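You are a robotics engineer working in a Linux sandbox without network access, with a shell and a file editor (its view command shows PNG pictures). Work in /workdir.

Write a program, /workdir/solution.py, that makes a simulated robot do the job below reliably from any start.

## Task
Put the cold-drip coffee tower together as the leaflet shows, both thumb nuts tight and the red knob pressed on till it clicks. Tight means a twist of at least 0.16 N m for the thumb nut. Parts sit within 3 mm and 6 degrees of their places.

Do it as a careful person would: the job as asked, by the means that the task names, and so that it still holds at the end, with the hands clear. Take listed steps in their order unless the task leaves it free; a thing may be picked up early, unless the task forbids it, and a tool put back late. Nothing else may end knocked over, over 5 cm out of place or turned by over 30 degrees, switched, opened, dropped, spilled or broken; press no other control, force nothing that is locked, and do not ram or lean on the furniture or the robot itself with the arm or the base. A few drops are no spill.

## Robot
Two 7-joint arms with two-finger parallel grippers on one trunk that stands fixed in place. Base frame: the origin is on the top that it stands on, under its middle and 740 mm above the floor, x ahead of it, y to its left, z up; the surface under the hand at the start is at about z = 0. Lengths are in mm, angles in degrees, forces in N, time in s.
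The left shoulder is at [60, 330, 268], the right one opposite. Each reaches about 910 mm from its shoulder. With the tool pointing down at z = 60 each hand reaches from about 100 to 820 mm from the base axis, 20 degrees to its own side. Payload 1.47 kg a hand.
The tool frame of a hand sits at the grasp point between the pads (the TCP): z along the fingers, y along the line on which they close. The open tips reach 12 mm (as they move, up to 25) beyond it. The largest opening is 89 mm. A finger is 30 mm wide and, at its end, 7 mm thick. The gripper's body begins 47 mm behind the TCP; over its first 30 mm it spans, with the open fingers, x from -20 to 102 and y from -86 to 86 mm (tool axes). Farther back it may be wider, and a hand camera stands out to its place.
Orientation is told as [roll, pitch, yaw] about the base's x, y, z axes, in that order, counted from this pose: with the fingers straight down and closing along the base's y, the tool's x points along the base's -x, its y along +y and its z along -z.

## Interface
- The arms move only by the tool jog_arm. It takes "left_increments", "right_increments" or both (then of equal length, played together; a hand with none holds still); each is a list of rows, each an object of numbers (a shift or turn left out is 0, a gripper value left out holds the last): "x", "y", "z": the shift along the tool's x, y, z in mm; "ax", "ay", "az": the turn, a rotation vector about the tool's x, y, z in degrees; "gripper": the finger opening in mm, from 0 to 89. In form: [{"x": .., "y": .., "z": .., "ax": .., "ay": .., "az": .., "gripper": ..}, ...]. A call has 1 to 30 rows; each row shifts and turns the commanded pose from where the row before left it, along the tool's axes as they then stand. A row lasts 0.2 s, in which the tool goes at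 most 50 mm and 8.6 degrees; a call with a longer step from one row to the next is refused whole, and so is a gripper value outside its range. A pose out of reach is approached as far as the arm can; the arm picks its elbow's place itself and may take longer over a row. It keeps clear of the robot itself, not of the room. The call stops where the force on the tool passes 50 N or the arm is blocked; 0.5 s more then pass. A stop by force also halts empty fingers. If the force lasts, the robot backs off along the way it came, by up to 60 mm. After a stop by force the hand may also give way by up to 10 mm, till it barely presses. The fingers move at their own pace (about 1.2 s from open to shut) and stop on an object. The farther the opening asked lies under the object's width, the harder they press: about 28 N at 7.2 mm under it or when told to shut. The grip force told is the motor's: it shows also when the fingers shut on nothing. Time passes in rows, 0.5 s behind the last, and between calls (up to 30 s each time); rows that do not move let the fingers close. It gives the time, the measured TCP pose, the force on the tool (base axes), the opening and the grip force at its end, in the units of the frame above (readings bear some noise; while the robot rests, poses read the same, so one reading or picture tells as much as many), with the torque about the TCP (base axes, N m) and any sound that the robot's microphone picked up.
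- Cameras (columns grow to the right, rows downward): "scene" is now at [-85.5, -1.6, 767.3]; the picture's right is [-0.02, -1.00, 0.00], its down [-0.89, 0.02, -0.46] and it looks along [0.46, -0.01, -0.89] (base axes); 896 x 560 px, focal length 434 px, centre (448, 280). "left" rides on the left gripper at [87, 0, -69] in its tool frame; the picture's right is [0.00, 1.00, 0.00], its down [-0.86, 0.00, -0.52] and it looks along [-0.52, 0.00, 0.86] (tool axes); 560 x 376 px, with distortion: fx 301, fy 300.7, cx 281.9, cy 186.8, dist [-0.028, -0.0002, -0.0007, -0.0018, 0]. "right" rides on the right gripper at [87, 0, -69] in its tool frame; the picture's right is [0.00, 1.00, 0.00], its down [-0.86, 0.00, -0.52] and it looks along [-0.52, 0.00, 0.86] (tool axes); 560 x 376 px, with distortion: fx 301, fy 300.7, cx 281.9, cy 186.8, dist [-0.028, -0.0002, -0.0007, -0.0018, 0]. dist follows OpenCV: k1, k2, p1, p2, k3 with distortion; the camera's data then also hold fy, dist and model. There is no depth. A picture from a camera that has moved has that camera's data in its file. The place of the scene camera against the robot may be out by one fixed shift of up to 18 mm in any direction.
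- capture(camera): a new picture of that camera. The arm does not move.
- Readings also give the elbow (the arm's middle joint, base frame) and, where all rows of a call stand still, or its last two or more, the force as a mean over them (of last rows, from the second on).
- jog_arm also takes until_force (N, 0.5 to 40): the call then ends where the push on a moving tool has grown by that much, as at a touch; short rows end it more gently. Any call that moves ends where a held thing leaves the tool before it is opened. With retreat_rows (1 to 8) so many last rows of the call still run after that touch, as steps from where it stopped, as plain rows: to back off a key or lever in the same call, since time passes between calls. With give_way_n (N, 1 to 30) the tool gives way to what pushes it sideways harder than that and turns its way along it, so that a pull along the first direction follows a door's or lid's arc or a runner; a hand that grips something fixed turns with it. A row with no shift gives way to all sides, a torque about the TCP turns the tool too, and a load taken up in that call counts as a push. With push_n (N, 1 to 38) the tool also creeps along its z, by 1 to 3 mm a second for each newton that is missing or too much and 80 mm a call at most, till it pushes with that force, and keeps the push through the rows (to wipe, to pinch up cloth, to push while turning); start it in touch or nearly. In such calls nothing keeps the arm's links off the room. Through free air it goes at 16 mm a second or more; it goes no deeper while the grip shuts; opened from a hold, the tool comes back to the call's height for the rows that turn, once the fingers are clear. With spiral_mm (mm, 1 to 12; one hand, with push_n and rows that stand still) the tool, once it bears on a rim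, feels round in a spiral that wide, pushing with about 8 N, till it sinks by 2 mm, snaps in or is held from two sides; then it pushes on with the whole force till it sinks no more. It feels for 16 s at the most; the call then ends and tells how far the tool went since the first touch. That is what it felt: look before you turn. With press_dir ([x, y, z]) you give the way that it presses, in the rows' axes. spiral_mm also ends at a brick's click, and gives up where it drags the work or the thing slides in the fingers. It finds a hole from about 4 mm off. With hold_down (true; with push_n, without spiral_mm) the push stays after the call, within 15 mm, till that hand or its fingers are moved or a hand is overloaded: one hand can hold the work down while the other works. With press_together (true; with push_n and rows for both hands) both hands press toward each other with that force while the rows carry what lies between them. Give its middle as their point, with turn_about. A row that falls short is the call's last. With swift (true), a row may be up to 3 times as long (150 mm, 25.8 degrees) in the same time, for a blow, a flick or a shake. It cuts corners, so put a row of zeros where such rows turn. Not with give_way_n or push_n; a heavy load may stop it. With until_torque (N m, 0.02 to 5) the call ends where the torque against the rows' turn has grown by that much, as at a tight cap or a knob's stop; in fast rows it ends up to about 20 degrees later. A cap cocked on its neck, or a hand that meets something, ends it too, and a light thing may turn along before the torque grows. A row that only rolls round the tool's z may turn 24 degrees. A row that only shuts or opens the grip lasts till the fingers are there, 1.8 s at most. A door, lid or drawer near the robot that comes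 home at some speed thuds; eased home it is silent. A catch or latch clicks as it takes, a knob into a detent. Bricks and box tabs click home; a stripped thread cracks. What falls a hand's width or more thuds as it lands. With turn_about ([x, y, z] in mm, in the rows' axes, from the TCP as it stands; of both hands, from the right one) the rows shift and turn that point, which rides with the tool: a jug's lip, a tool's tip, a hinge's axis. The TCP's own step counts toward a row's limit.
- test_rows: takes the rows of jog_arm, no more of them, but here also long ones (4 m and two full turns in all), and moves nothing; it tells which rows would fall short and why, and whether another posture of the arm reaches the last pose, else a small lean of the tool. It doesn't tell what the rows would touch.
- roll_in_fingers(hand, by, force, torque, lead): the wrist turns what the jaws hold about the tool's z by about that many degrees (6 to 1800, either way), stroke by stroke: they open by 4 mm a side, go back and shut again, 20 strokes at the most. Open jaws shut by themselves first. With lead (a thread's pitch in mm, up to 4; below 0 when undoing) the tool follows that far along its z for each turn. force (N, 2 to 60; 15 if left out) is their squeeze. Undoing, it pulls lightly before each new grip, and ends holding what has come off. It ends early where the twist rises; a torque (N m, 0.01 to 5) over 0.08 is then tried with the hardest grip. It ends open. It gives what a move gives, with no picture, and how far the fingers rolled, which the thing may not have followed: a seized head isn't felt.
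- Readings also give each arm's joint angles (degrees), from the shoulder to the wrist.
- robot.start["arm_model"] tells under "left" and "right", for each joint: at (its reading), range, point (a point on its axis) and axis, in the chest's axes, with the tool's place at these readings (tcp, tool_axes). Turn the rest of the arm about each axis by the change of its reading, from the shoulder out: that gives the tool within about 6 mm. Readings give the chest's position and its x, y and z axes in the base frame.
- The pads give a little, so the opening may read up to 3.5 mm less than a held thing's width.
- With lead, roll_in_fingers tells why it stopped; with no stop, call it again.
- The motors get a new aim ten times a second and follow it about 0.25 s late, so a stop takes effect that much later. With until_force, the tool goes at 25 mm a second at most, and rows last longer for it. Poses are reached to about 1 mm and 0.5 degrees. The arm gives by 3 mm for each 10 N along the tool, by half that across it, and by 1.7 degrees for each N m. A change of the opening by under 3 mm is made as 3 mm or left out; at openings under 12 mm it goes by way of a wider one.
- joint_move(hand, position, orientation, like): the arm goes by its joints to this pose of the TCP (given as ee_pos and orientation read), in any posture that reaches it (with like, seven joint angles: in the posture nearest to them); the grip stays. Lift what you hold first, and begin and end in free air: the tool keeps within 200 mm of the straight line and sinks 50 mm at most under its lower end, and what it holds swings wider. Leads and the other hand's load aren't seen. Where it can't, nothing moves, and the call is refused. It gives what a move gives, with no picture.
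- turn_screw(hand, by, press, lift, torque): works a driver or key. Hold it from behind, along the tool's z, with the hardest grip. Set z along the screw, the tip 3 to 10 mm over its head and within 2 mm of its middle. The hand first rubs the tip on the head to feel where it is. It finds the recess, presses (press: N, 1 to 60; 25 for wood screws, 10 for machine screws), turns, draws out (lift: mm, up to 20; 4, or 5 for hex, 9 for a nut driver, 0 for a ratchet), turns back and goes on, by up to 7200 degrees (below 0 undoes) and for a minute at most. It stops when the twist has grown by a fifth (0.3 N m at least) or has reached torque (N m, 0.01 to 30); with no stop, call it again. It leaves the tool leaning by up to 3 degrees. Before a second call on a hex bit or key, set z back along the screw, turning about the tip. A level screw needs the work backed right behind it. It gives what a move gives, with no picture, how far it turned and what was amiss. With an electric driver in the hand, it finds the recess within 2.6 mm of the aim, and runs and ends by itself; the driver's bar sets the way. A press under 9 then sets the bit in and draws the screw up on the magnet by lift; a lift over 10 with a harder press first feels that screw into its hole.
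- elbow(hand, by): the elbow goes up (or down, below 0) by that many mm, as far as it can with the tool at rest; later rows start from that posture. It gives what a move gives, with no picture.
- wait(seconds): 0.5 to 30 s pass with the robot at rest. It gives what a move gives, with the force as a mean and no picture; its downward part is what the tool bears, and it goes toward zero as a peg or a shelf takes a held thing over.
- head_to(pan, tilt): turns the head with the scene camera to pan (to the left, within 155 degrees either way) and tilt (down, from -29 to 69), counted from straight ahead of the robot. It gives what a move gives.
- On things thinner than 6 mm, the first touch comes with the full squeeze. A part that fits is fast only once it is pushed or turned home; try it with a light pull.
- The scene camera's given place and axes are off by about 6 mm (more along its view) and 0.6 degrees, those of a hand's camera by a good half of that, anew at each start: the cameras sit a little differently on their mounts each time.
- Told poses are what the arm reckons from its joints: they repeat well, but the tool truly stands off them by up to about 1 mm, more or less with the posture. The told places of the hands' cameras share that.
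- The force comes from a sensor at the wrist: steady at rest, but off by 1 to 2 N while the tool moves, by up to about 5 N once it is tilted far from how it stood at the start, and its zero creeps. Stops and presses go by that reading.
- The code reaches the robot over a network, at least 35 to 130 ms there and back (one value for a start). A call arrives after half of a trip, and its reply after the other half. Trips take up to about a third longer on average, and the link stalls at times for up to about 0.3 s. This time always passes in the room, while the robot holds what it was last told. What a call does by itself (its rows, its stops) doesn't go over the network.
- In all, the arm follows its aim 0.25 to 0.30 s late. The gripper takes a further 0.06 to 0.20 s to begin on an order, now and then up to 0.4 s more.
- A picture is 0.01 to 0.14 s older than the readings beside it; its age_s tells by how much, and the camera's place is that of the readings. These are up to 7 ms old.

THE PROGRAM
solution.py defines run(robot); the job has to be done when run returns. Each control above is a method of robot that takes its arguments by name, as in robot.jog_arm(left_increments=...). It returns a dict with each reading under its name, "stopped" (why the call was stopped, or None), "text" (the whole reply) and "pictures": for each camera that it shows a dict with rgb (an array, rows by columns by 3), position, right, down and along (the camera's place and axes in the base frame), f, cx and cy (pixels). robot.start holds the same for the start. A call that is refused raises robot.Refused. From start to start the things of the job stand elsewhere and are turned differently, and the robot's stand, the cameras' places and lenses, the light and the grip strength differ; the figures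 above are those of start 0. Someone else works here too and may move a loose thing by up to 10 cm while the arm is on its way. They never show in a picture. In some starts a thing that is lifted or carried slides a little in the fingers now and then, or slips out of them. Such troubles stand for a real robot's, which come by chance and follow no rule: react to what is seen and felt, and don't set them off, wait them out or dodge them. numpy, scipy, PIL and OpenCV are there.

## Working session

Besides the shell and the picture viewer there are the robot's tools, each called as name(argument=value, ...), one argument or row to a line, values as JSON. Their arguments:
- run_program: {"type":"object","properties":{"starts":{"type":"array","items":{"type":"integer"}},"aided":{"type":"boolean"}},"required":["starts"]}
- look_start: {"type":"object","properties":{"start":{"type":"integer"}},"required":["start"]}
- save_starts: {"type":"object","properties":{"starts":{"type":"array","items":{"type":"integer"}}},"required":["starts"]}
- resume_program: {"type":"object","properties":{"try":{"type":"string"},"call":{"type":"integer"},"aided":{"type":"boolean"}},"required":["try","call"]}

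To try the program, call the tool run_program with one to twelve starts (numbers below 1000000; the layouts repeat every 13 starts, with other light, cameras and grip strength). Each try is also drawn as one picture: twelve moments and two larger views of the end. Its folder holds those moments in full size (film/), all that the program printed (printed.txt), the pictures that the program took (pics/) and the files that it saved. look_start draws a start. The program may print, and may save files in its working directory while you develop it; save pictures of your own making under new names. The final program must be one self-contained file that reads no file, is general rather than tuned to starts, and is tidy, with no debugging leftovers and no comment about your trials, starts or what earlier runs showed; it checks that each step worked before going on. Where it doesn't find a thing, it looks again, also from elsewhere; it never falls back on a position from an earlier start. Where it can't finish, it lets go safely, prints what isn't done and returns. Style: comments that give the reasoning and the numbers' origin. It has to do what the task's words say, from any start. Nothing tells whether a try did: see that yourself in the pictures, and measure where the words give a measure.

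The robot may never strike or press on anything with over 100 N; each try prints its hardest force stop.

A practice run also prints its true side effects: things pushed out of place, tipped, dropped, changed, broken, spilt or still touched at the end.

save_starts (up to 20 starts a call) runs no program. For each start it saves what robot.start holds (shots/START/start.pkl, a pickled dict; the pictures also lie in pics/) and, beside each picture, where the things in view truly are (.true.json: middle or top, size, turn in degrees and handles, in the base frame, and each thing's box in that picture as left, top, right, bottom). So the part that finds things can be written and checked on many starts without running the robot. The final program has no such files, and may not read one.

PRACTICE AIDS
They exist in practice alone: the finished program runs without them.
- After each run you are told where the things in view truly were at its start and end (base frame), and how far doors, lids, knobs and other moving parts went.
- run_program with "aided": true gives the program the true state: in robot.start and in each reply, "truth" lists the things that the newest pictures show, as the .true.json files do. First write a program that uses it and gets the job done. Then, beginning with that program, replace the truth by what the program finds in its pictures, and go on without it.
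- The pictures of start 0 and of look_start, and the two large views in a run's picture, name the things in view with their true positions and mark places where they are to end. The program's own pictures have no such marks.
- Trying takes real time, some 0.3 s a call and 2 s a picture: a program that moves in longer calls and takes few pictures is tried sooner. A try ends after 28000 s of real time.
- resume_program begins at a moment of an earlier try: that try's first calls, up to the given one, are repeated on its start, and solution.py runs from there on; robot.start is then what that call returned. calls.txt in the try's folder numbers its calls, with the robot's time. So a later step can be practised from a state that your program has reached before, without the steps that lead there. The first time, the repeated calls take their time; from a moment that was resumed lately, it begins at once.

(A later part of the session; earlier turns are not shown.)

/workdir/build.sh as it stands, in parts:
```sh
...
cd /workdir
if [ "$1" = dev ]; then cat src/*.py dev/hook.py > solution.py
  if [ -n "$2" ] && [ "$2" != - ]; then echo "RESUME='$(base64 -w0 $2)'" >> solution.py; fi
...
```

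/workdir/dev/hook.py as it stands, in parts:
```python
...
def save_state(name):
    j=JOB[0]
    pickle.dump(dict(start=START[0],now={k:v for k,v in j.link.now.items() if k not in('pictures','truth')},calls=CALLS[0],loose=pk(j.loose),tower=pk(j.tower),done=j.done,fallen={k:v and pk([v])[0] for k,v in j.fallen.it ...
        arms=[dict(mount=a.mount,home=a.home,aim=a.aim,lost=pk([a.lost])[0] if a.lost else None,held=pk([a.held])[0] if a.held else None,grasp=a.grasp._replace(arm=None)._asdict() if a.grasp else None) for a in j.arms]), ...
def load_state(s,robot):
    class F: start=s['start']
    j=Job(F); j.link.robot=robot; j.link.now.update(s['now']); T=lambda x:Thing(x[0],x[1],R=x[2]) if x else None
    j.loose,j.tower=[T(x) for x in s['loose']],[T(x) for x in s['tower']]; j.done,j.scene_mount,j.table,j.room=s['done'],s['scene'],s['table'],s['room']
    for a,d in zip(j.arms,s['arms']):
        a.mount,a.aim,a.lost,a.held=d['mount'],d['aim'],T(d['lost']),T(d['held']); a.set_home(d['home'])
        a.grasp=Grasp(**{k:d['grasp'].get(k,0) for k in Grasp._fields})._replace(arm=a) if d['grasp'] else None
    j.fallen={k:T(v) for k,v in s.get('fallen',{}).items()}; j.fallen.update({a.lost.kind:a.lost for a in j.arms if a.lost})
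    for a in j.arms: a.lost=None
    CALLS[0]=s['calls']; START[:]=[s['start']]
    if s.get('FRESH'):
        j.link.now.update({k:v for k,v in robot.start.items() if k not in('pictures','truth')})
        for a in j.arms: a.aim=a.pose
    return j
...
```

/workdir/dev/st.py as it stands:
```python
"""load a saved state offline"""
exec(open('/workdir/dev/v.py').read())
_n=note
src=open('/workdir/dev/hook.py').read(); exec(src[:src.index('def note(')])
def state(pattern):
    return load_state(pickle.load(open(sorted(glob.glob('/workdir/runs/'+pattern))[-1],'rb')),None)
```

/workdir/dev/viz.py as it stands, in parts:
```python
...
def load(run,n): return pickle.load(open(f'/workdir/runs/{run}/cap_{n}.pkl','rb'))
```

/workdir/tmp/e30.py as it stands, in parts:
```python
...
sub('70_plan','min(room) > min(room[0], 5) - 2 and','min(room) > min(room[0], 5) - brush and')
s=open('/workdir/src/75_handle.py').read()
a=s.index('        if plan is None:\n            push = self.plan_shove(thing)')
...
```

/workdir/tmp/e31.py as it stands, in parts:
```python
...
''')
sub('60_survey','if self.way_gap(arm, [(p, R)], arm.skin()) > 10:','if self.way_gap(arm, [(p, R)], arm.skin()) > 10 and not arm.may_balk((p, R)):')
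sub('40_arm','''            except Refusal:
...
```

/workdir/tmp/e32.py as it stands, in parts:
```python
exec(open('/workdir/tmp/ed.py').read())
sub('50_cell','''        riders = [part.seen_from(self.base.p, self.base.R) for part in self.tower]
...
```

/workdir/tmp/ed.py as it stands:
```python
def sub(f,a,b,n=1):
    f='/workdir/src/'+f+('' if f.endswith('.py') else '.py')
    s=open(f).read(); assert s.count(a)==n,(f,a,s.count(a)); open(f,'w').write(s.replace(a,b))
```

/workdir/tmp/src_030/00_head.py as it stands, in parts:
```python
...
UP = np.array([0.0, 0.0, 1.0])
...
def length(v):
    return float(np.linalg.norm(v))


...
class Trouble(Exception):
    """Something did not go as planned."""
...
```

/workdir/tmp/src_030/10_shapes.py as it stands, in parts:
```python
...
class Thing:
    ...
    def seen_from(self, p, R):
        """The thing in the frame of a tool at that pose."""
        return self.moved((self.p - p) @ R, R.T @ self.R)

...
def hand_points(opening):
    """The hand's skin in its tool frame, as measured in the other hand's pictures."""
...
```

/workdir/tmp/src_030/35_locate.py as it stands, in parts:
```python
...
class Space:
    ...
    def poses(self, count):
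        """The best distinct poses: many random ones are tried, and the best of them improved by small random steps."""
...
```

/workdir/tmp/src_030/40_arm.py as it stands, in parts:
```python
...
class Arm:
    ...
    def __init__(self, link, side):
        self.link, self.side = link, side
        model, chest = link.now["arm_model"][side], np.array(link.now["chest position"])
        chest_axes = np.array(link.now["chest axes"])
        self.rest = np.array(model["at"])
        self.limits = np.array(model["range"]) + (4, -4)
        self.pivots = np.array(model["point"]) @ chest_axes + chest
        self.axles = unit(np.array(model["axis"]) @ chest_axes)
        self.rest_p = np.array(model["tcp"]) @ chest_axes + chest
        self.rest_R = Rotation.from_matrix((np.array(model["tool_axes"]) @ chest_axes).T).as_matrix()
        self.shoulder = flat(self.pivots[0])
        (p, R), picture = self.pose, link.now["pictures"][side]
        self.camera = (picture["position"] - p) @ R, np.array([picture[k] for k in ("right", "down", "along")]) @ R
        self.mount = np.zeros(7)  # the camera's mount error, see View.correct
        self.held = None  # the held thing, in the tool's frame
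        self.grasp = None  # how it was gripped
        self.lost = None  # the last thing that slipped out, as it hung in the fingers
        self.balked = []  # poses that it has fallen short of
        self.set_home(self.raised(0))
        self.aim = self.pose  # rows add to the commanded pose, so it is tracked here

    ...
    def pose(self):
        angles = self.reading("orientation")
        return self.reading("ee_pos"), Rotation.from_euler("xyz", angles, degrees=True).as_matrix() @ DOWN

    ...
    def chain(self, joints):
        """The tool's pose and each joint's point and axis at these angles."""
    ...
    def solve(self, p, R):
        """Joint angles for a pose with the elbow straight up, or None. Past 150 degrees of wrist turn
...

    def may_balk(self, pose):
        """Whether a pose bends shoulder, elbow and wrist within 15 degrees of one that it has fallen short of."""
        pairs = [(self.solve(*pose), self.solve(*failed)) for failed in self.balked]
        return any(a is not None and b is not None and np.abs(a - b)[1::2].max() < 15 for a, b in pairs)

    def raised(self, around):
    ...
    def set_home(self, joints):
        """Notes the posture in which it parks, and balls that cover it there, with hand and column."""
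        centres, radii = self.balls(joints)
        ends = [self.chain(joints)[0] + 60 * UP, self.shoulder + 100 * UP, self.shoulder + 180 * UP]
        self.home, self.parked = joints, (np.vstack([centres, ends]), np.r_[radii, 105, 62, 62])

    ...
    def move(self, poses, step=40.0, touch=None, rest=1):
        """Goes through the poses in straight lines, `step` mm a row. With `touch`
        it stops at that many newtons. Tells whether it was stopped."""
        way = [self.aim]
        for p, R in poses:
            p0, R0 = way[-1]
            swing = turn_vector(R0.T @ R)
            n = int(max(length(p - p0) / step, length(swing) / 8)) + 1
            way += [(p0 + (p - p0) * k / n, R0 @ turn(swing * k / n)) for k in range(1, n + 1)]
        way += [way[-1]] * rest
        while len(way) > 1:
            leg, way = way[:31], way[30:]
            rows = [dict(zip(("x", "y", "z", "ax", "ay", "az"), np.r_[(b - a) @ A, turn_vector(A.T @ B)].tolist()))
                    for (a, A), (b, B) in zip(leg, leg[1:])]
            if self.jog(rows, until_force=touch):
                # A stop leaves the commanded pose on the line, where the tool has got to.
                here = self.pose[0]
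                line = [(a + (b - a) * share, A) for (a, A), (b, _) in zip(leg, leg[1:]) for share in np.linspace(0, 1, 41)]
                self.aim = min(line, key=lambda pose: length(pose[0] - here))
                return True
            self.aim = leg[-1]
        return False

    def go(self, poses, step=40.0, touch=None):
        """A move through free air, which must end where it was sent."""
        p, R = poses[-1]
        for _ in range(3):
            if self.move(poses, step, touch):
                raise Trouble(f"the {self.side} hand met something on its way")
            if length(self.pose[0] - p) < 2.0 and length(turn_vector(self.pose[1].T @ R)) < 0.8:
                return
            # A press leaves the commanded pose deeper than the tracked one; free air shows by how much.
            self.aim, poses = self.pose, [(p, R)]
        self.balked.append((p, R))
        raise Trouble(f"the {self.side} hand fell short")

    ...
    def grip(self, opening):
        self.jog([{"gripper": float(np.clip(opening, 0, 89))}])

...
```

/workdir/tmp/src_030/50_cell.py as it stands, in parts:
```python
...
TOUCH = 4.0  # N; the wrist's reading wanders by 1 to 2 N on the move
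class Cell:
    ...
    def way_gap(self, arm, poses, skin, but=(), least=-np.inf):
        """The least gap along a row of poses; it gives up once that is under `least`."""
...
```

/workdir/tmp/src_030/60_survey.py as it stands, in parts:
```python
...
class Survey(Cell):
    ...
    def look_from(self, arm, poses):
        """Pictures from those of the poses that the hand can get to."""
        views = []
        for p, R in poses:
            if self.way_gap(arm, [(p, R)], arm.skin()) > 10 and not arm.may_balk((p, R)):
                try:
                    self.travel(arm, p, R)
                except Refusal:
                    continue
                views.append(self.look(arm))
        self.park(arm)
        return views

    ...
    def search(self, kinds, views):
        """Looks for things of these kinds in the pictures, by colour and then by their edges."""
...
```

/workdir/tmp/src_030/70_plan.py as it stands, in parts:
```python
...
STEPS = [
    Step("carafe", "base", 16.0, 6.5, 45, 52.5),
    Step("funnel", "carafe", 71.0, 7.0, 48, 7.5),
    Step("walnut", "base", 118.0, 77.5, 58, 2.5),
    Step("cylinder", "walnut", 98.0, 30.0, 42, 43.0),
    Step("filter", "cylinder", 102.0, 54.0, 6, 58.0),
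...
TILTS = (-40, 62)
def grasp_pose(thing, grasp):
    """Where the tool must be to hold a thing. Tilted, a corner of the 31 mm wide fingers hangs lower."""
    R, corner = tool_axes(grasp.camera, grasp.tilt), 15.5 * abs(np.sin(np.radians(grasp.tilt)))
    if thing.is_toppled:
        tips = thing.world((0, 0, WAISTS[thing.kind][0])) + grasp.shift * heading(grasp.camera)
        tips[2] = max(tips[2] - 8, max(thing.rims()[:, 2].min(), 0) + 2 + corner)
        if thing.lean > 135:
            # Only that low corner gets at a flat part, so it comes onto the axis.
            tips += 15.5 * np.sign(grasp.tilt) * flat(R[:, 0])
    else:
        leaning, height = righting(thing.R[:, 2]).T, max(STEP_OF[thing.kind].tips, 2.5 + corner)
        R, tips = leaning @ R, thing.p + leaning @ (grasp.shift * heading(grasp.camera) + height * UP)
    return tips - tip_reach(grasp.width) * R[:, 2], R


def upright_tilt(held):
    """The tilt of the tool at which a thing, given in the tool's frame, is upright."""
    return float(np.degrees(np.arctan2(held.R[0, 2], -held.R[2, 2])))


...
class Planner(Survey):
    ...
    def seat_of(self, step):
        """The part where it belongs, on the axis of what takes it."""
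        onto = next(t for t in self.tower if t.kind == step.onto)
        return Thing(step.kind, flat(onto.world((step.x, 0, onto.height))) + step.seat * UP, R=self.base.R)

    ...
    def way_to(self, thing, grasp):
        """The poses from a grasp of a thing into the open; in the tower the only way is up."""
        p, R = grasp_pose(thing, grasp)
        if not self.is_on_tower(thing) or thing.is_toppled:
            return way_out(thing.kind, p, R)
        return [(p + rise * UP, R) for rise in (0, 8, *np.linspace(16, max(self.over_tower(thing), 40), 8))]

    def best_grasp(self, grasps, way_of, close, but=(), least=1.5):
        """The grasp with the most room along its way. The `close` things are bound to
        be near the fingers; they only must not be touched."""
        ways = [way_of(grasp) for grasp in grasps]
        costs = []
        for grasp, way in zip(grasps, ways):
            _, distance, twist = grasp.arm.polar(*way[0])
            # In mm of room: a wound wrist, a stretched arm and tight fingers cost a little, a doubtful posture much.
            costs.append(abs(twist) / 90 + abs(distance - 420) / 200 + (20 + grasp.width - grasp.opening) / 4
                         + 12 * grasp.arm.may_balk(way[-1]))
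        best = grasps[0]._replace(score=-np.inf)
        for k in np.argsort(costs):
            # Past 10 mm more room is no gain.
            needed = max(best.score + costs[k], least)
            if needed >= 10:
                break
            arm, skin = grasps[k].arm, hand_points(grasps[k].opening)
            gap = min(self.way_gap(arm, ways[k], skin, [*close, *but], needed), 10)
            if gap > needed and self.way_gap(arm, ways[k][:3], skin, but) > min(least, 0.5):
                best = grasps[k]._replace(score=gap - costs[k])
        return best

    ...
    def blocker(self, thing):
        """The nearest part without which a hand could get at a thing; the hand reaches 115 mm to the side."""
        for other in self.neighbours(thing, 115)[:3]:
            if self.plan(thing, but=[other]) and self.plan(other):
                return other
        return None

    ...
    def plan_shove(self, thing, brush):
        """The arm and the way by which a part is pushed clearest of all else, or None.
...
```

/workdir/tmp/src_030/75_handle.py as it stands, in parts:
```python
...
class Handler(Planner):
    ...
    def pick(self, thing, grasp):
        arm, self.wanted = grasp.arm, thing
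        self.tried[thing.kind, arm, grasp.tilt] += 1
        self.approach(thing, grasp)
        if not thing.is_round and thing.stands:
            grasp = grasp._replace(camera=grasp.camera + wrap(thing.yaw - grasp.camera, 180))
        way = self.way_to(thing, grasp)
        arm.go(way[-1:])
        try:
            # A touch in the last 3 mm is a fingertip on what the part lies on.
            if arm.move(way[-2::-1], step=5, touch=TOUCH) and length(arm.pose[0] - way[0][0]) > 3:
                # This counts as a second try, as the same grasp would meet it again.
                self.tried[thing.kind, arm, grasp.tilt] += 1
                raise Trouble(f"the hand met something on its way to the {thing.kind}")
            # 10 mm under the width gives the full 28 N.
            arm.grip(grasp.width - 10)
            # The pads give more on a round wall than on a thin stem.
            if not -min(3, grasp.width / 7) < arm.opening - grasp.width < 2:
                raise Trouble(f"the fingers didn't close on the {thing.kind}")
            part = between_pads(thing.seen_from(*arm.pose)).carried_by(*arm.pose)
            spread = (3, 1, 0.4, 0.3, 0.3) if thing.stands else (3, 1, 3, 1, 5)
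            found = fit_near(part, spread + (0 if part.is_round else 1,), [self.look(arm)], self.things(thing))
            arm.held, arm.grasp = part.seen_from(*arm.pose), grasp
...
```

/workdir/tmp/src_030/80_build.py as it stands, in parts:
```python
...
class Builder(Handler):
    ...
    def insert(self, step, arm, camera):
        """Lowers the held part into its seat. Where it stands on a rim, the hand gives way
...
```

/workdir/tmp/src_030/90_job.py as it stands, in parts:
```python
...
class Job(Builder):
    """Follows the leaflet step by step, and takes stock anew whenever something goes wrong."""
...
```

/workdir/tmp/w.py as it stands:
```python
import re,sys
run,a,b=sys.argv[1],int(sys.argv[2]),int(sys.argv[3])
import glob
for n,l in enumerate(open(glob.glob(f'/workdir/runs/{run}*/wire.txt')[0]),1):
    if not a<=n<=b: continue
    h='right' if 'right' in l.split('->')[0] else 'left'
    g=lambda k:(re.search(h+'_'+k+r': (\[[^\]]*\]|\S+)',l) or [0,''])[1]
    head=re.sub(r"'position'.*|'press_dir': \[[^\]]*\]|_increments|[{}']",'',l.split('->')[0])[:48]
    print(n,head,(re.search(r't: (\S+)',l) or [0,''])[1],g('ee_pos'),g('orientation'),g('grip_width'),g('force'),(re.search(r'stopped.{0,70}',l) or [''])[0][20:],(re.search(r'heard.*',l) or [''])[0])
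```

resume_program(
  try="031_start305",
  call=134,
  aided=true,
)

```text
start 305: the program ran to its end; ended at 1532 s after 516 calls; force stops 0; side effects: none; picture: runs/033_start305/film.png
truly, at the start (base frame, mm): tower base middle [324.0, -57.0, 109.0], turned -90.0 degrees; glass carafe middle [148.0, 113.0, 31.0], turned 1.0 degrees; drip funnel middle [179.0, -4.0, 9.0], turned 138.0 degrees; walnut shelf middle [463.0, 201.0, 5.0], turned -104.0 degrees; grounds cylinder middle [427.0, 65.0, 29.0], turned -97.0 degrees; stemmed filter middle [295.0, 274.0, 36.0], turned -32.0 degrees; spreader dish middle [478.0, -41.0, 8.0], turned 97.0 degrees; beech shelf middle [302.0, -237.0, 5.0], turned -88.0 degrees; water tank middle [461.0, -186.0, 39.0], turned 159.0 degrees; drip valve middle [380.0, -271.0, 60.0], turned -89.0 degrees; tank lid middle [190.0, -352.0, 8.0], turned -164.0 degrees; thumb nut middle [347.0, -361.0, 9.0], turned -74.0 degrees; thumb nut middle [180.0, -227.0, 9.0], turned 125.0 degrees; valve knob middle [57.0, -76.0, 8.0], turned -73.0 degrees; draining holder middle [380.0, -231.0, 16.0], turned -89.0 degrees; leaflet middle [645.0, -101.0, 133.0], turned -83.0 degrees
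truly, at the end (base frame, mm): tower base middle [324.0, -57.0, 109.0], turned -90.0 degrees; glass carafe middle [65.0, -178.0, 29.0], turned 104.0 degrees; drip funnel middle [203.0, -34.0, 9.0], turned 131.0 degrees; walnut shelf middle [463.0, 201.0, 5.0], turned -104.0 degrees; grounds cylinder middle [427.0, 65.0, 29.0], turned -97.0 degrees; stemmed filter middle [295.0, 274.0, 36.0], turned -32.0 degrees; spreader dish middle [478.0, -41.0, 8.0], turned 97.0 degrees; beech shelf middle [302.0, -237.0, 5.0], turned -88.0 degrees; water tank middle [461.0, -186.0, 39.0], turned 159.0 degrees; drip valve middle [380.0, -271.0, 60.0], turned -89.0 degrees; tank lid middle [190.0, -352.0, 8.0], turned -164.0 degrees; thumb nut middle [347.0, -361.0, 9.0], turned -74.0 degrees; thumb nut middle [180.0, -227.0, 9.0], turned 125.0 degrees; valve knob middle [57.0, -76.0, 8.0], turned -73.0 degrees
At the carafe: the fingers didn't close on the carafe.
At the carafe: the fingers didn't close on the carafe.
At the carafe: the fingers didn't close on the carafe.
At the carafe: the fingers didn't close on the carafe.
At the carafe: the fingers didn't close on the carafe.
At the carafe: the fingers didn't close on the carafe.
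done 0
```

```bash
cd /workdir; grep -v "refined\|  pose" runs/033_start305/log.txt | cut -c1-170 | head -40; grep -n "jog_arm {'right_increments': 1}" runs/033_start305/wire.txt | head -0; python3 tmp/w.py 033_start305 28 52 | cut -c1-200
```

```text
273 #-1 STEP 0 0
357 #3 located carafe [  65. -178.   20.] 4 0.57004803 [  64.28 -178.73   29.1 ] 90.86
357 #3 plan carafe right [52.    0.   58.   14.96 78.  ] 7.83 False
409 #5 TROUBLE the fingers didn't close on the carafe []
409 #5 STEP 0 1
441 #6 base 0.73
472 #13 leaflet 0.75 [ 645. -100.    0.] -84.00
575 #17 located carafe [  64.28 -178.73   20.  ] 4 0.5635789 [  64.18 -178.71   29.18] 90.83
575 #17 plan carafe right [52.    0.   58.   15.03 78.  ] 7.83 False
627 #19 TROUBLE the fingers didn't close on the carafe []
627 #19 STEP 0 2
658 #20 base 0.74
691 #27 leaflet 0.75 [ 645. -100.    0.] -84.00
802 #31 located carafe [  64.18 -178.71   20.  ] 4 0.5452274 [  64.1  -178.62   29.21] 90.43
802 #31 plan carafe right [52.    0.   58.   15.13 78.  ] 7.83 False
853 #33 TROUBLE the fingers didn't close on the carafe []
853 #33 STEP 0 3
885 #34 base 0.73
915 #41 leaflet 0.75 [ 645. -100.    0.] -84.00
1023 #45 located carafe [  64.1  -178.62   20.  ] 4 0.5459338 [  64.22 -178.94   29.1 ] 90.62
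1023 #45 plan carafe right [52.   0.  58.  15.2 78. ] 7.83 False
1075 #47 TROUBLE the fingers didn't close on the carafe []
1075 #47 STEP 0 4
1106 #48 base 0.74
1138 #55 leaflet 0.75 [ 645. -100.    0.] -84.00
1244 #59 located carafe [  64.22 -178.94   20.  ] 4 0.54403585 [  64.02 -178.94   28.75] 90.64
1244 #59 plan carafe right [52.   0.  58.  15.3 78. ] 7.83 False
1296 #61 TROUBLE the fingers didn't close on the carafe []
1296 #61 STEP 0 5
1327 #62 base 0.73
1359 #69 leaflet 0.75 [ 645. -100.    0.] -84.00
1469 #73 located carafe [  64.02 -178.94   20.  ] 4 0.5282034 [  64.13 -178.85   29.12] 90.49
1469 #73 plan carafe right [52.    0.   58.   15.03 78.  ] 7.83 False
1522 #75 TROUBLE the fingers didn't close on the carafe []
1532 #75 END cpu 435.05
28 joint_move hand: right,  338.0 [140.6, -148.3, 404.8] [1.3, -11.1, -93.0] 88.4 [-0.6, -0.2, -1.0]  
29 joint_move hand: right,  339.5 [248.3, -231.1, 452.5] [1.4, -7.3, -138.9] 88.4 [-0.7, -0.5, -0.5]  
30 joint_move hand: right,  341.0 [279.0, -372.9, 498.2] [1.1, -3.6, 175.4] 88.4 [-0.5, -0.1, -0.4]  
31 joint_move hand: right,  342.8 [207.4, -506.6, 540.6] [-0.1, -0.1, 129.9] 88.4 [-0.1, 0.0, -0.5]  
32 jog_arm left: 1  343.6 [208.5, 505.8, 540.5] [0.0, -0.1, -129.9] 88.7 [0.2, -0.6, 0.2]  
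33 joint_move hand: left,  345.4 [397.3, 365.5, 445.5] [5.5, -2.2, -137.4] 88.7 [0.3, -0.4, 0.1]  
34 joint_move hand: left,  347.8 [392.9, 94.9, 331.8] [6.7, -9.6, -140.9] 88.7 [0.2, -0.6, 0.2]  
35 joint_move hand: left,  349.4 [172.5, -84.0, 210.1] [-0.1, -14.8, -139.5] 88.7 [0.2, -0.8, 0.0]  
36 wait seconds: 0.5  350.5 [173.0, -83.9, 210.4] [0.0, -14.9, -139.4] 88.7 [0.3, -0.8, 0.0]  
37 capture camera: left        
38 joint_move hand: left,  352.5 [392.2, 95.6, 331.6] [6.4, -9.4, -140.9] 88.7 [0.3, -0.7, 0.4]  
39 joint_move hand: left,  355.0 [397.3, 363.8, 445.6] [5.4, -2.2, -137.7] 88.7 [0.1, -0.6, 0.1]  
40 joint_move hand: left,  357.4 [207.6, 506.5, 540.0] [0.2, -0.1, -129.9] 88.7 [0.1, -0.8, 0.1]  
41 joint_move hand: right,  389.0 [289.9, -388.5, 469.7] [9.0, -4.9, 139.2] 88.4 [-0.6, -0.5, 0.3]  
42 joint_move hand: right,  390.6 [275.4, -247.8, 397.5] [21.1, 1.0, 150.7] 88.4 [-0.4, -0.8, -0.3]  
43 joint_move hand: right,  392.1 [183.4, -155.5, 329.9] [27.2, 16.8, 167.9] 88.4 [0.5, -0.9, -2.1]  
44 joint_move hand: right,  393.7 [74.2, -140.5, 267.6] [22.8, 36.6, -174.0] 88.4 [1.8, -0.8, -3.5]  
45 joint_move hand: right,  395.3 [-2.0, -176.5, 213.0] [-0.5, 52.1, -165.5] 88.4 [2.6, -0.1, -3.6]  
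46 jog_arm right: 7  397.3 [5.3, -194.6, 88.6] [0.2, 52.1, -165.0] 88.4 [2.2, -0.1, -3.5]  
47 jog_arm right: 1  398.5 [5.3, -194.7, 88.3] [0.2, 52.1, -165.0] 77.5 [2.3, -0.1, -3.5]  
48 wait seconds: 0.5  399.7 [207.6, 506.5, 540.1] [0.3, -0.1, -129.9] 88.7 [-0.1, -0.9, -0.1]  
49 capture camera: right        
50 capture camera: scene        
51 jog_arm right: 2  402.1 [5.3, -194.6, 88.3] [0.2, 52.1, -165.0] 77.5 [2.4, -0.2, -3.5]  
52 jog_arm until_force: 4.0, right: 21  404.1 [24.3, -189.6, 73.1] [0.2, 52.1, -165.0] 77.5 [2.4, 0.0, -3.5]  
```

```bash
cd /workdir && python3 tmp/w.py 033_start305 52 62 | cut -c1-220; sed -n 52,54p runs/033_start305/wire.txt | cut -c1-900; python3 - <<'E'
import cv2,numpy as np
R='/workdir/runs/033_start305/'
ims=[cv2.imread(R+'look_%03d.png'%i) for i in (0,1,2,4)]
cv2.imwrite('/workdir/tmp/a.png',np.vstack([np.hstack(ims[:2]),np.hstack(ims[2:])]))
E
```

```text
52 jog_arm until_force: 4.0, right: 21  404.1 [24.3, -189.6, 73.1] [0.2, 52.1, -165.0] 77.5 [2.4, 0.0, -3.5]  
53 jog_arm right: 1  405.3 [24.3, -189.6, 73.1] [0.2, 52.1, -165.0] 47.6 [2.3, -0.1, -3.5]  
54 jog_arm right: 1  406.7 [24.3, -189.6, 73.1] [0.2, 52.1, -165.0] 77.5 [2.2, 0.0, -3.6]  
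55 jog_arm right: 8  408.9 [-33.2, -204.8, 127.3] [0.2, 52.1, -165.0] 77.5 [2.5, 0.0, -3.8]  
56 jog_arm until_force: 8.0, right: 30  415.5 [-33.2, -204.8, 249.9] [0.1, 52.0, -165.0] 77.5 [2.1, -0.1, -3.8]  
57 jog_arm until_force: 8.0, right: 30  422.1 [-34.2, -205.2, 375.5] [0.2, 52.0, -165.0] 77.5 [2.4, -0.1, -3.7]  
58 jog_arm until_force: 8.0, right: 30  428.7 [-34.4, -205.3, 502.1] [0.2, 52.0, -165.0] 77.5 [2.4, -0.1, -3.6]  
59 jog_arm until_force: 8.0, right: 20  433.3 [-34.6, -205.1, 581.8] [0.2, 52.1, -165.0] 77.5 [2.7, -0.3, -3.8]  
60 joint_move hand: right,  435.6 [88.4, -157.9, 556.3] [25.7, 33.1, -171.3] 77.5 [1.9, -0.8, -3.0]  
61 joint_move hand: right,  437.2 [214.2, -216.2, 538.6] [26.5, 10.9, 167.6] 77.5 [0.0, -0.9, -1.2]  
62 joint_move hand: right,  439.0 [268.4, -354.6, 531.6] [14.4, -2.1, 148.1] 77.5 [-0.7, -0.2, 0.4]  
jog_arm {'until_force': 4.0, 'right_increments': 21} -> t: 404.1 | left_ee_pos: [207.6, 506.5, 540.1] | left_orientation: [0.3, -0.1, -129.9] | left_force: [0.0, -0.8, -0.3] | left_wrist_torque: [0.13, 0.0, 0.0] | left_grip_width: 88.7 | left_gripper_force: 0.0 | left_joint angles: [-51.2, -30.2, 0.4, 90.0, 0.5, 120.4, -0.5] | left_elbow: [-4.1, 249.9, 548.1] | right_ee_pos: [24.3, -189.6, 73.1] | right_orientation: [0.2, 52.1, -165.0] | right_force: [2.4, 0.0, -3.5] | right_wrist_torque: [0.11, -0.17, 0.07] | right_grip_width: 77.5 | right_gripper_force: 0.0 | right_joint angles: [140.7, -13.5, 15.1, 169.7, -29.5, 69.6, 161.5] | right_elbow: [66.0, -353.1, 565.2] | right hand out of reach, approached as far as the arm can: row 7 (row 7: the arm would meet the robot's body; short by 4.0 mm and 0.0 degrees) | right joints allow a turn about the tool's z of: [0.0, -150.0] | chest position:
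jog_arm {'right_increments': 1} -> t: 405.3 | left_ee_pos: [207.6, 506.5, 540.1] | left_orientation: [0.3, -0.1, -129.9] | left_force: [0.0, -0.9, -0.3] | left_mean force: [0.0, -0.87, -0.18] | left_wrist_torque: [0.15, 0.0, 0.0] | left_grip_width: 88.7 | left_gripper_force: 0.0 | left_joint angles: [-51.2, -30.2, 0.4, 90.0, 0.5, 120.4, -0.5] | left_elbow: [-4.1, 249.9, 548.1] | right_ee_pos: [24.3, -189.6, 73.1] | right_orientation: [0.2, 52.1, -165.0] | right_force: [2.3, -0.1, -3.5] | right_mean force: [2.34, -0.04, -3.52] | right_wrist_torque: [0.12, -0.2, 0.07] | right_grip_width: 47.6 | right_gripper_force: 0.0 | right_joint angles: [140.7, -13.5, 15.1, 169.7, -29.5, 69.6, 161.5] | right_elbow: [66.0, -353.1, 565.2] | right joints allow a turn about the tool's z of: [10.0, -230.0] | chest position: [0.2, -0.0, 268.0] | chest axes: [[1.0, 0.0, 0.0], [0.0, 1.0, 0.0], [0.0, 0.0, 1.0]]
jog_arm {'right_increments': 1} -> t: 406.7 | left_ee_pos: [207.6, 506.5, 540.1] | left_orientation: [0.3, -0.1, -129.9] | left_force: [0.0, -1.0, -0.3] | left_mean force: [-0.02, -0.93, -0.21] | left_wrist_torque: [0.15, 0.01, 0.0] | left_grip_width: 88.7 | left_gripper_force: 0.0 | left_joint angles: [-51.2, -30.2, 0.4, 90.0, 0.5, 120.4, -0.5] | left_elbow: [-4.1, 249.9, 548.1] | right_ee_pos: [24.3, -189.6, 73.1] | right_orientation: [0.2, 52.1, -165.0] | right_force: [2.2, 0.0, -3.6] | right_mean force: [2.31, -0.06, -3.56] | right_wrist_torque: [0.11, -0.21, 0.06] | right_grip_width: 77.5 | right_gripper_force: 0.2 | right_joint angles: [140.7, -13.5, 15.1, 169.7, -29.5, 69.6, 161.5] | right_elbow: [66.0, -353.1, 565.2] | right joints allow a turn about the tool's z of: [0.0, -150.0] | chest position: [0.2, -0.0, 268.0] | chest axes: [[1.0, 0.0, 0.0], [0.0, 1.0, 0.0], [0.0, 0.0, 1.0
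```

View /workdir/tmp/a.png

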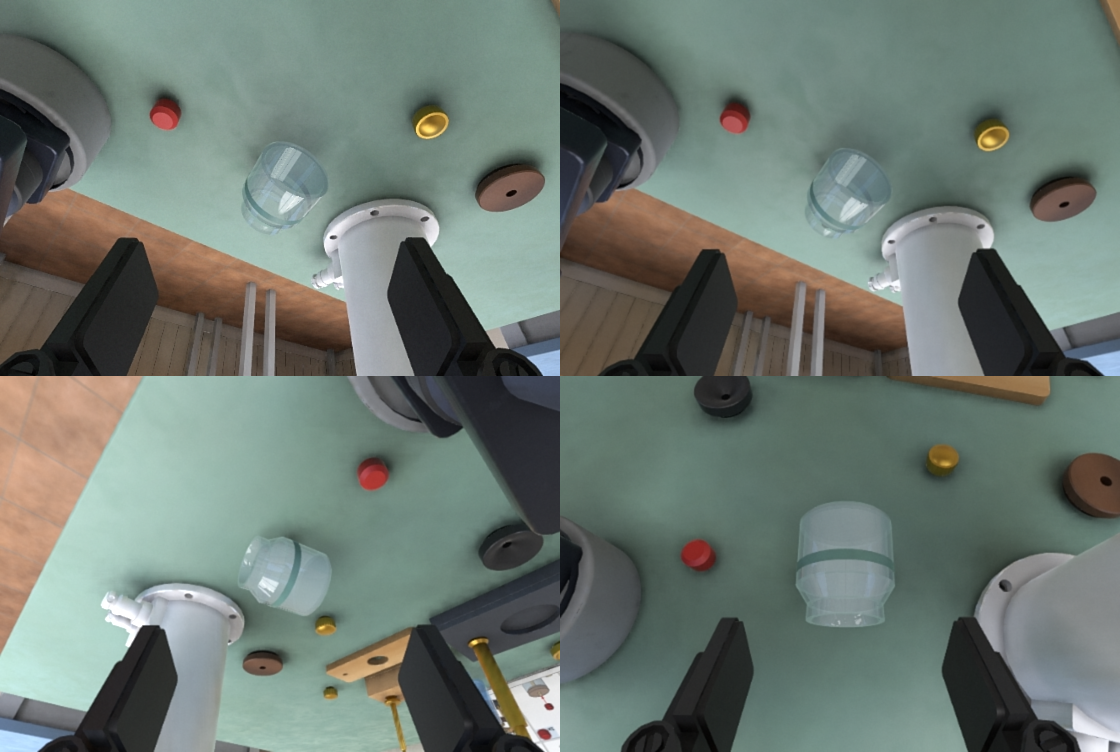

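```bash
cd /workdir && python3 - <<'E'
import glob,re,numpy as np,collections
rows=[];ok=[]
for f in sorted(glob.glob('runs/0*/wire.txt')):
    for n,l in enumerate(open(f),1):
        head=l.split('->')[0]
        if not head.startswith(('jog_arm','joint_move')): continue
        h='right' if 'right' in head else 'left'
        m=re.search(h+r'_joint angles: (\[[^\]]*\])',l)
        if not m: continue
        j=np.array(eval(m[1]))
        o=re.search(r'out of reach[^|]*',l)
        if o: rows.append((f[5:17],n,h,j,o[0][48:170]))
        else: ok.append(j)
ok=np.array(ok); print(len(ok),'elbow hist',np.histogram(ok[:,3],bins=[0,140,150,155,160,163,166,169,172,180]))
seen=collections.Counter()
for r in rows:
    seen[r[0]]+=1
    if seen[r[0]]<=2: print(r[0],r[1],r[2],r[3],r[4])
print(seen)
import pickle
s=pickle.load(open('runs/032_start305/state_00_call85.pkl','rb')); print(s['start']['arm_model']['right']['range'])
E
```

```text
47062 elbow hist (array([37328,  4294,  1492,  1254,   501,   607,   654,   417,   515]), array([  0, 140, 150, 155, 160, 163, 166, 169, 172, 180]))
020_start196 551 right [ 76.1  16.3   3.7 115.9 -12.3  76.3 -15.9] row 4 (row 4: the arm would meet the other arm; short by 9.0 mm and 0.0 degrees) 
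020_start196 552 right [ 76.1  16.3   3.7 115.9 -12.3  76.3 -15.9] row 1 (row 1: the arm would meet the other arm; short by 10.0 mm and 0.0 degrees) 
027_start266 541 left [  11.1  -33.4   -2.3  175.2   79.    41.  -126.1] row 3 (row 3: the arm would meet the robot's body; short by 16.0 mm and 0.0 degrees) 
027_start266 551 left [   4.6  -24.9    3.1  175.5   89.5   43.5 -139.7] row 2 (row 2: the arm would meet the robot's body; short by 21.0 mm and 0.0 degrees) 
028_start276 588 right [101.1  23.7 -18.7 177.5  33.2 -69.3  20.5] row 2 (row 2: the arm would meet the robot's body; short by 31.0 mm and 0.0 degrees) 
028_start276 589 right [101.1  23.7 -18.7 177.5  33.2 -69.3  20.5] row 1 (row 1: the arm would meet the robot's body; short by 31.0 mm and 0.0 degrees) 
029_start276 46 right [ 99.9  22.9 -17.3 177.5  33.9 -69.1  19.4] row 2 (row 2: the arm would meet the robot's body; short by 32.0 mm and 0.0 degrees) 
029_start276 47 right [ 99.9  22.9 -17.3 177.5  33.9 -69.1  19.4] row 1 (row 1: the arm would meet the robot's body; short by 32.0 mm and 0.0 degrees) 
033_start305 52 right [140.7 -13.5  15.1 169.7 -29.5  69.6 161.5] row 7 (row 7: the arm would meet the robot's body; short by 4.0 mm and 0.0 degrees) 
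033_start305 143 right [140.6 -13.7  15.3 169.7 -29.4  69.8 161.3] row 7 (row 7: the arm would meet the robot's body; short by 4.0 mm and 0.0 degrees) 
Counter({'028_start276': 18, '033_start305': 6, '020_start196': 3, '029_start276': 3, '027_start266': 2})
[[-175.0, 175.0], [-116.0, 118.0], [-175.0, 175.0], [-3.0, 181.0], [-175.0, 175.0], [-95.0, 178.0], [-175.0, 175.0]]
```

```bash
cd /workdir && cat > tmp/selfc.py <<'E'
import glob,re,numpy as np,pickle,sys
src=''.join(open(f).read() for f in sorted(glob.glob('/workdir/src/*.py'))); note=lambda *a:None
exec(src)
s=pickle.load(open('runs/032_start305/state_00_call85.pkl','rb'))
class F: start=s['start']
j=Job(F); A=dict(left=j.arms[0],right=j.arms[1])
print(A['right'].pivots.round())
rows=[];ok={}
for f in sorted(glob.glob('runs/0*/wire.txt')):
    for n,l in enumerate(open(f),1):
        head=l.split('->')[0]
        if not head.startswith(('jog_arm','joint_move')): continue
        h='right' if 'right' in head else 'left'
        m=re.search(h+r'_joint angles: (\[[^\]]*\])',l)
        if not m: continue
        q=np.array(eval(m[1]))
        if "robot's body" in l: rows.append((f[5:17],n,h,q))
        elif q[3]>160: ok[(h,)+tuple((q/3).round())]=(f[5:17],n,h,q)
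def seg(p,a,b):
    t=np.clip((p-a)@(b-a)/((b-a)@(b-a)),0,1); return np.linalg.norm(p-a-t[...,None]*(b-a),axis=-1)
def feats(h,q):
    a=A[h]; p,R,P,_=a.chain(q)
    col=(a.shoulder,a.shoulder+268*UP)
    link=np.linspace(P[5],P[6],5); hand=np.linspace(P[6],p-60*R[:,2],8); skin=p+hand_points(60)@R.T
    return [q[3],q[5],seg(P[5][None],*col)[0],seg(P[6][None],*col)[0],seg(hand,*col).min(),seg(skin,*col).min(),seg(P[5][None],P[1],P[3])[0],seg(P[6][None],P[1],P[3])[0],length(P[5]-P[1]),length(P[6]-P[1])]
np.set_printoptions(precision=0,suppress=True,linewidth=200)
print('elbow wrist w5-col w6-col hand-col skin-col w5-up w6-up w5-sh w6-sh')
seen=set()
for r in rows:
    k=tuple((r[3]/5).round())
    if k not in seen: seen.add(k); print(r[0],r[1],np.array(feats(*r[2:])))
O=np.array([feats(*r[2:]) for r in ok.values()]); print(len(O))
for pc in (0,1,5,20): print(pc,np.percentile(O,pc,axis=0))
E
python3 tmp/selfc.py
```

```text
[[  60. -330.  268.]
 [  60. -330.  268.]
 [  -6. -546.  455.]
 [  33. -530.  487.]
 [ 305. -339.  601.]
 [ 305. -339.  601.]
 [ 362. -289.  504.]]
elbow wrist w5-col w6-col hand-col skin-col w5-up w6-up w5-sh w6-sh
027_start266 541 [175.  41. 164. 230. 230. 169. 164. 235. 164. 235.]
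027_start266 551 [176.  44. 162. 220. 220. 158. 162. 234. 162. 234.]
028_start276 588 [178. -69. 117. 234. 234. 190. 152. 247. 152. 250.]
028_start276 618 [177. -68. 118. 235. 235. 190. 153. 248. 153. 251.]
029_start276 46 [178. -69. 118. 234. 234. 190. 152. 247. 152. 250.]
033_start305 52 [170.  70. 192. 186. 152.  73. 192. 213. 192. 213.]
739
0 [160. -81. 112. 161. 129.  73. 150. 162. 150. 162.]
1 [160. -44. 154. 177. 151.  86. 155. 180. 155. 180.]
5 [161.  21. 160. 191. 169. 102. 161. 195. 161. 195.]
20 [163.  40. 179. 222. 200. 137. 179. 227. 179. 227.]
```

```bash
cd /workdir && python3 - <<'E'
exec(open('/workdir/tmp/ed.py').read())
sub('40_arm','''        self.balked = []  # poses that it has fallen short of
''','''        self.balked = []  # postures that it has fallen short of
''')
sub('40_arm','''    def may_balk(self, pose):
        """Whether a pose bends shoulder, elbow and wrist within 15 degrees of one that it has fallen short of."""
        pairs = [(self.solve(*pose), self.solve(*failed)) for failed in self.balked]
        return any(a is not None and b is not None and np.abs(a - b)[1::2].max() < 15 for a, b in pairs)
''','''    def may_balk(self, poses, within=15):
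        """Whether one of the poses bends shoulder, elbow and wrist within so many degrees of a posture that failed."""
        pairs = ((self.solve(*pose), failed) for failed in self.balked for pose in poses)
        return any(a is not None and b is not None and np.abs(a - b)[1::2].max() < within for a, b in pairs)
''')
sub('40_arm','''            self.aim = leg[-1]
        return False
''','''            self.aim = leg[-1]
            if "out of reach" in self.link.now["text"] and length(self.pose[0] - self.aim[0]) > 3:
                # The robot keeps more room round its own body than is known here; the call has ended early.
                self.balked.append(self.solve(*poses[-1]))
                self.aim = self.pose
                break
        return False
''')
sub('40_arm','''        self.balked.append((p, R))
        raise''','''        self.balked.append(self.solve(p, R))
        raise''')
sub('60_survey','not arm.may_balk((p, R))','not arm.may_balk([(p, R)])')
sub('70_plan','''                         + 12 * grasp.arm.may_balk(way[-1]))''','''                         + 12 * grasp.arm.may_balk((way[0], way[-1])))''')
sub('70_plan','''            gap = min(self.way_gap(arm, ways[k], skin, [*close, *but], needed), 10)
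''','''            if arm.may_balk((ways[k][0], ways[k][-1]), within=7):
                continue
            gap = min(self.way_gap(arm, ways[k], skin, [*close, *but], needed), 10)
''')
sub('75_handle','''            # A touch in the last 3 mm is a fingertip on what the part lies on.
            if arm.move(way[-2::-1], step=5, touch=TOUCH) and length(arm.pose[0] - way[0][0]) > 3:
                # This counts as a second try, as the same grasp would meet it again.
                self.tried[thing.kind, arm, grasp.tilt] += 1
                raise Trouble(f"the hand met something on its way to the {thing.kind}")
''','''            touched = arm.move(way[-2::-1], step=5, touch=TOUCH)
            # A touch in the last 3 mm is a fingertip on what the part lies on; in free air 5 mm still grip.
            if length(arm.pose[0] - way[0][0]) > (3 if touched else 5):
                # This counts as a second try, as the same grasp would end there again.
                self.tried[thing.kind, arm, grasp.tilt] += 1
                raise Trouble(f"the hand didn't get all the way to the {thing.kind}")
''')
h=open('dev/hook.py').read()
h=h.replace("arms=[dict(mount=a.mount,","arms=[dict(balked=a.balked,mount=a.mount,").replace("a.set_home(d['home'])\n","a.set_home(d['home']); a.balked=d.get('balked',[])\n")
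open('dev/hook.py','w').write(h)
E
grep -n "may_balk\|balked" src/*.py; ls runs/033_start305/*.pkl | grep state; cat dev/t_dead.py | head -50
```

```text
src/40_arm.py:42:        self.balked = []  # postures that it has fallen short of
src/40_arm.py:96:    def may_balk(self, poses, within=15):
src/40_arm.py:98:        pairs = ((self.solve(*pose), failed) for failed in self.balked for pose in poses)
src/40_arm.py:162:                self.balked.append(self.solve(*poses[-1]))
src/40_arm.py:177:        self.balked.append(self.solve(p, R))
src/60_survey.py:41:            if self.way_gap(arm, [(p, R)], arm.skin()) > 10 and not arm.may_balk([(p, R)]):
src/70_plan.py:107:                         + 12 * grasp.arm.may_balk((way[0], way[-1])))
src/70_plan.py:115:            if arm.may_balk((ways[k][0], ways[k][-1]), within=7):
runs/033_start305/state_00_call134.pkl
runs/033_start305/state_00t1_call189.pkl
runs/033_start305/state_00t2_call280.pkl
runs/033_start305/state_00t3_call371.pkl
runs/033_start305/state_00t4_call462.pkl
runs/033_start305/state_00t5_call553.pkl
"""drop the step's part near the tower, and play the planner through with ideal outcomes"""
exec(open('/workdir/dev/st.py').read())
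seed,count=int(sys.argv[1]),int(sys.argv[2])
files=sorted(f for f in glob.glob('/workdir/runs/02[4-6]*/state_[01][0-9]_*'))
def pick(self,thing,grasp):
    arm=grasp.arm; self.tried[thing.kind,arm,grasp.tilt]+=1; self.pose_=grasp_pose(thing,grasp)
    arm.held,arm.grasp=between_pads(thing.seen_from(*self.pose_)),grasp; self.loose.remove(thing); self.ops.append('%s(%s %.0f s%.0f)'%(thing.kind,arm.side[0],grasp.tilt,grasp.score))
def put_down(self,arm,seat=None):
    spot,grasp=self.plan_rest(arm,seat); part=arm.held.carried_by(*rest_pose(arm.held,spot,grasp)); arm.held=None
    if part.lean<25 or not part.is_round: part=Thing(part.kind,spot,part.yaw)
    elif part.lean<140: part=lay(part.kind,spot,'side',bearing(part.R[:,2]))
    self.loose.append(part); self.ops.append('R%.0f'%part.lean)
def shove(self,thing,arm,way):
    self.tried[thing.kind]+=1; thing.p=thing.p+unit(way[-1][0]-way[0][0])*70; self.ops.append('shove')
    if self.base.distance(flat(thing.middle)[None]+10*UP)[0]>0: thing.p[2]-=thing.rims()[:,2].min()
Job.pick,Job.put_down,Job.shove=pick,put_down,shove
def lay(kind,spot,how,yaw):
    t=Thing(kind,(0,0,0),yaw)
    if how!='up':
        leans=[180] if how=='head' else np.arange(60,121,2.)
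        def high(l):
            u=t.moved(t.p,turn_z(yaw)@turn((0,l,0))); return u.middle[2]-u.rims()[:,2].min()
        t=t.moved(t.p,turn_z(yaw)@turn((0,min(leans,key=high),0)))
    t.p=t.p+flat(spot-t.middle)+(spot[2]-t.rims()[:,2].min())*UP
    return t
def case(n):
    rng=np.random.default_rng(n); f=files[rng.integers(len(files))]
    j=load_state(pickle.load(open(f,'rb')),None); step=STEPS[j.done]; j.ops=[]
    for a in j.arms: a.held=None
    mine=[t for t in j.loose if t.kind==step.kind]
    if not mine: return None
    j.loose=[t for t in j.loose if t.kind!=step.kind]
    how='up' if step.kind in('walnut','beech') else 'side' if step.kind=='valve' else rng.choice(['up','side','side']) if step.kind in('filter',) else rng.choice(['up','side','head']) if step.kind in ('carafe','cylinder','tank','nut','knob') else rng.choice(['up','up','head'])
    for k in range(999):
        spot=flat(j.base.p)+heading(rng.uniform(0,360))*rng.uniform(30,190 if n%3 else 330)
        if j.base.distance(spot[None]+10*UP)[0]<-4: spot[2]=22.4
        t=lay(step.kind,spot,how,rng.uniform(0,360))
        pts=np.vstack([t.rims(),t.world(np.arange(0,t.height,3)[:,None]*UP)])+.5*UP
        if spot[2] and j.base.distance(flat(pts[pts[:,2]<24.5])+10*UP).max()>0: continue
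        if min(o.distance(pts).min() for o in j.things())>.2 and min(t.distance(o.rims()).min() for o in j.loose)>0 and depth_in(j.table,spot)>30: break
    j.loose.append(t); return j,t,step,how,f
for n in range(seed,seed+count):
    c=case(n)
    if not c: continue
    j,t,step,how,f=c; t0=time.time(); res='LIMIT'; where=j.base.local(t.middle).round(); at=t.middle.round()
    try:
        while sum(j.tried.values())<12:
            if j.fetch(step): res='ok'; break
    except Trouble as e: res='DEAD '+str(e)
    print(n,f.split('/')[-2][-3:],step.kind,how,at,where,res,' '.join(j.ops),'%.0fs'%(time.time()-t0),flush=True)
```

```bash
cd /workdir && python3 - <<'E'
exec(open('/workdir/tmp/ed.py').read())
sub('40_arm','''        pairs = ((self.solve(*pose), failed) for failed in self.balked for pose in poses)
''','''        pairs = itertools.product([self.solve(*pose) for pose in poses if self.balked], self.balked)
''')
E
cat dev/st.py | head -20; cat > tmp/t_car.py <<'E'
exec(open('/workdir/dev/st.py').read())
j=load_state(pickle.load(open('/workdir/runs/033_start305/state_00t1_call189.pkl','rb')),None)
t=[t for t in j.loose if t.kind=='carafe'][0]; print(t.middle,t.lean)
for k in range(5):
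    t0=time.time(); seat=j.seat_of(STEPS[0])
    plan=j.plan(t,seat); how='plan'
    if not plan: print('blocker',j.blocker(t)); plan=j.plan(t,seat,least=0.0); how='least0'
    if not plan:
        s=j.plan_shove(t,2); print('shove',s and (s[0].side,s[1][0][0],s[1][-1][0],s[0].solve(*s[1][0]))); break
    g=plan[0]; w=j.way_to(t,g); q=g.arm.solve(*w[0]); print(how,g.arm.side,g[2:],g.score,q,'%.0fs'%(time.time()-t0))
    g.arm.balked.append(q); j.tried[t.kind,g.arm,g.tilt]+=2
E
python3 tmp/t_car.py
```

```text
"""load a saved state offline"""
exec(open('/workdir/dev/v.py').read())
_n=note
src=open('/workdir/dev/hook.py').read(); exec(src[:src.index('def note(')])
def state(pattern):
    return load_state(pickle.load(open(sorted(glob.glob('/workdir/runs/'+pattern))[-1],'rb')),None)
[  64.28 -178.73   29.1 ] 90.86258929130467
plan right (52, 0, 58, np.float64(14.956091977470692), 78) 7.829909894103944 [144.27  -5.66  -0.   173.84 -44.78  59.98 169.45] 1s
blocker None
least0 right (-40, 0, 58, np.float64(-185.0439080225293), 78) -4.281649102470688 [125.59 -14.5   -0.   173.47 -36.24  55.61 -19.27] 15s
blocker None
least0 right (52, 0, 58, np.float64(-5.043908022529308), 78) -4.365517002249501 [133.31   1.13  -0.   165.19 -36.12  62.68 169.81] 15s
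blocker None
shove ('right', array([ 115.84, -135.46,   31.66]), array([  58.39, -183.67,   31.66]), array([ 64.94,  -7.74,  -0.  , 163.06,  13.78,  48.44,  13.6 ]))
```

```bash
cd /workdir && python3 - <<'E'
exec(open('/workdir/tmp/ed.py').read())
sub('70_plan','''        if thing.is_toppled:
            # Of the two sides, the one from which the hand has less far to tilt to stand it up.
            needs = [abs(upright_tilt(thing.seen_from(*grasp_pose(thing, grasp))) - np.mean(TILTS)) for grasp in grasps]
            grasps = [grasp for grasp, need in zip(grasps, needs) if need < min(needs) + 20]
        return self.best_grasp(grasps, lambda grasp: self.way_to(thing, grasp), [thing, *under], but, least)
''','''        choices = [grasps]
        if thing.is_toppled:
            # First the side from which the hand has less far to tilt to stand it up; the other only gets it out.
            needs = [abs(upright_tilt(thing.seen_from(*grasp_pose(thing, grasp))) - np.mean(TILTS)) for grasp in grasps]
            choices.insert(0, [grasp for grasp, need in zip(grasps, needs) if need < min(needs) + 20])
        for choice in choices:
            best = self.best_grasp(choice, lambda grasp: self.way_to(thing, grasp), [thing, *under], but, least)
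            if np.isfinite(best.score):
                break
        return best
''')
E
python3 tmp/t_car.py
```

```text
[  64.28 -178.73   29.1 ] 90.86258929130467
plan right (52, 0, 58, np.float64(14.956091977470692), 78) 7.829909894103944 [144.27  -5.66  -0.   173.84 -44.78  59.98 169.45] 2s
plan right (30, 0, 58, np.float64(-165.0439080225293), 78) -4.578971925380106 [  56.71  -18.85    0.    172.71   24.92   52.19 -158.21] 3s
plan right (42, 0, 58, np.float64(-165.0439080225293), 78) -4.5839102037538275 [  49.91   -4.28   -0.    163.86   26.36   59.67 -166.62] 3s
blocker None
least0 right (42, -10, 58, np.float64(-145.0439080225293), 78) -4.763954576724286 [  58.53    1.41    0.    156.66   17.53   62.59 -170.32] 34s
blocker None
shove None
```

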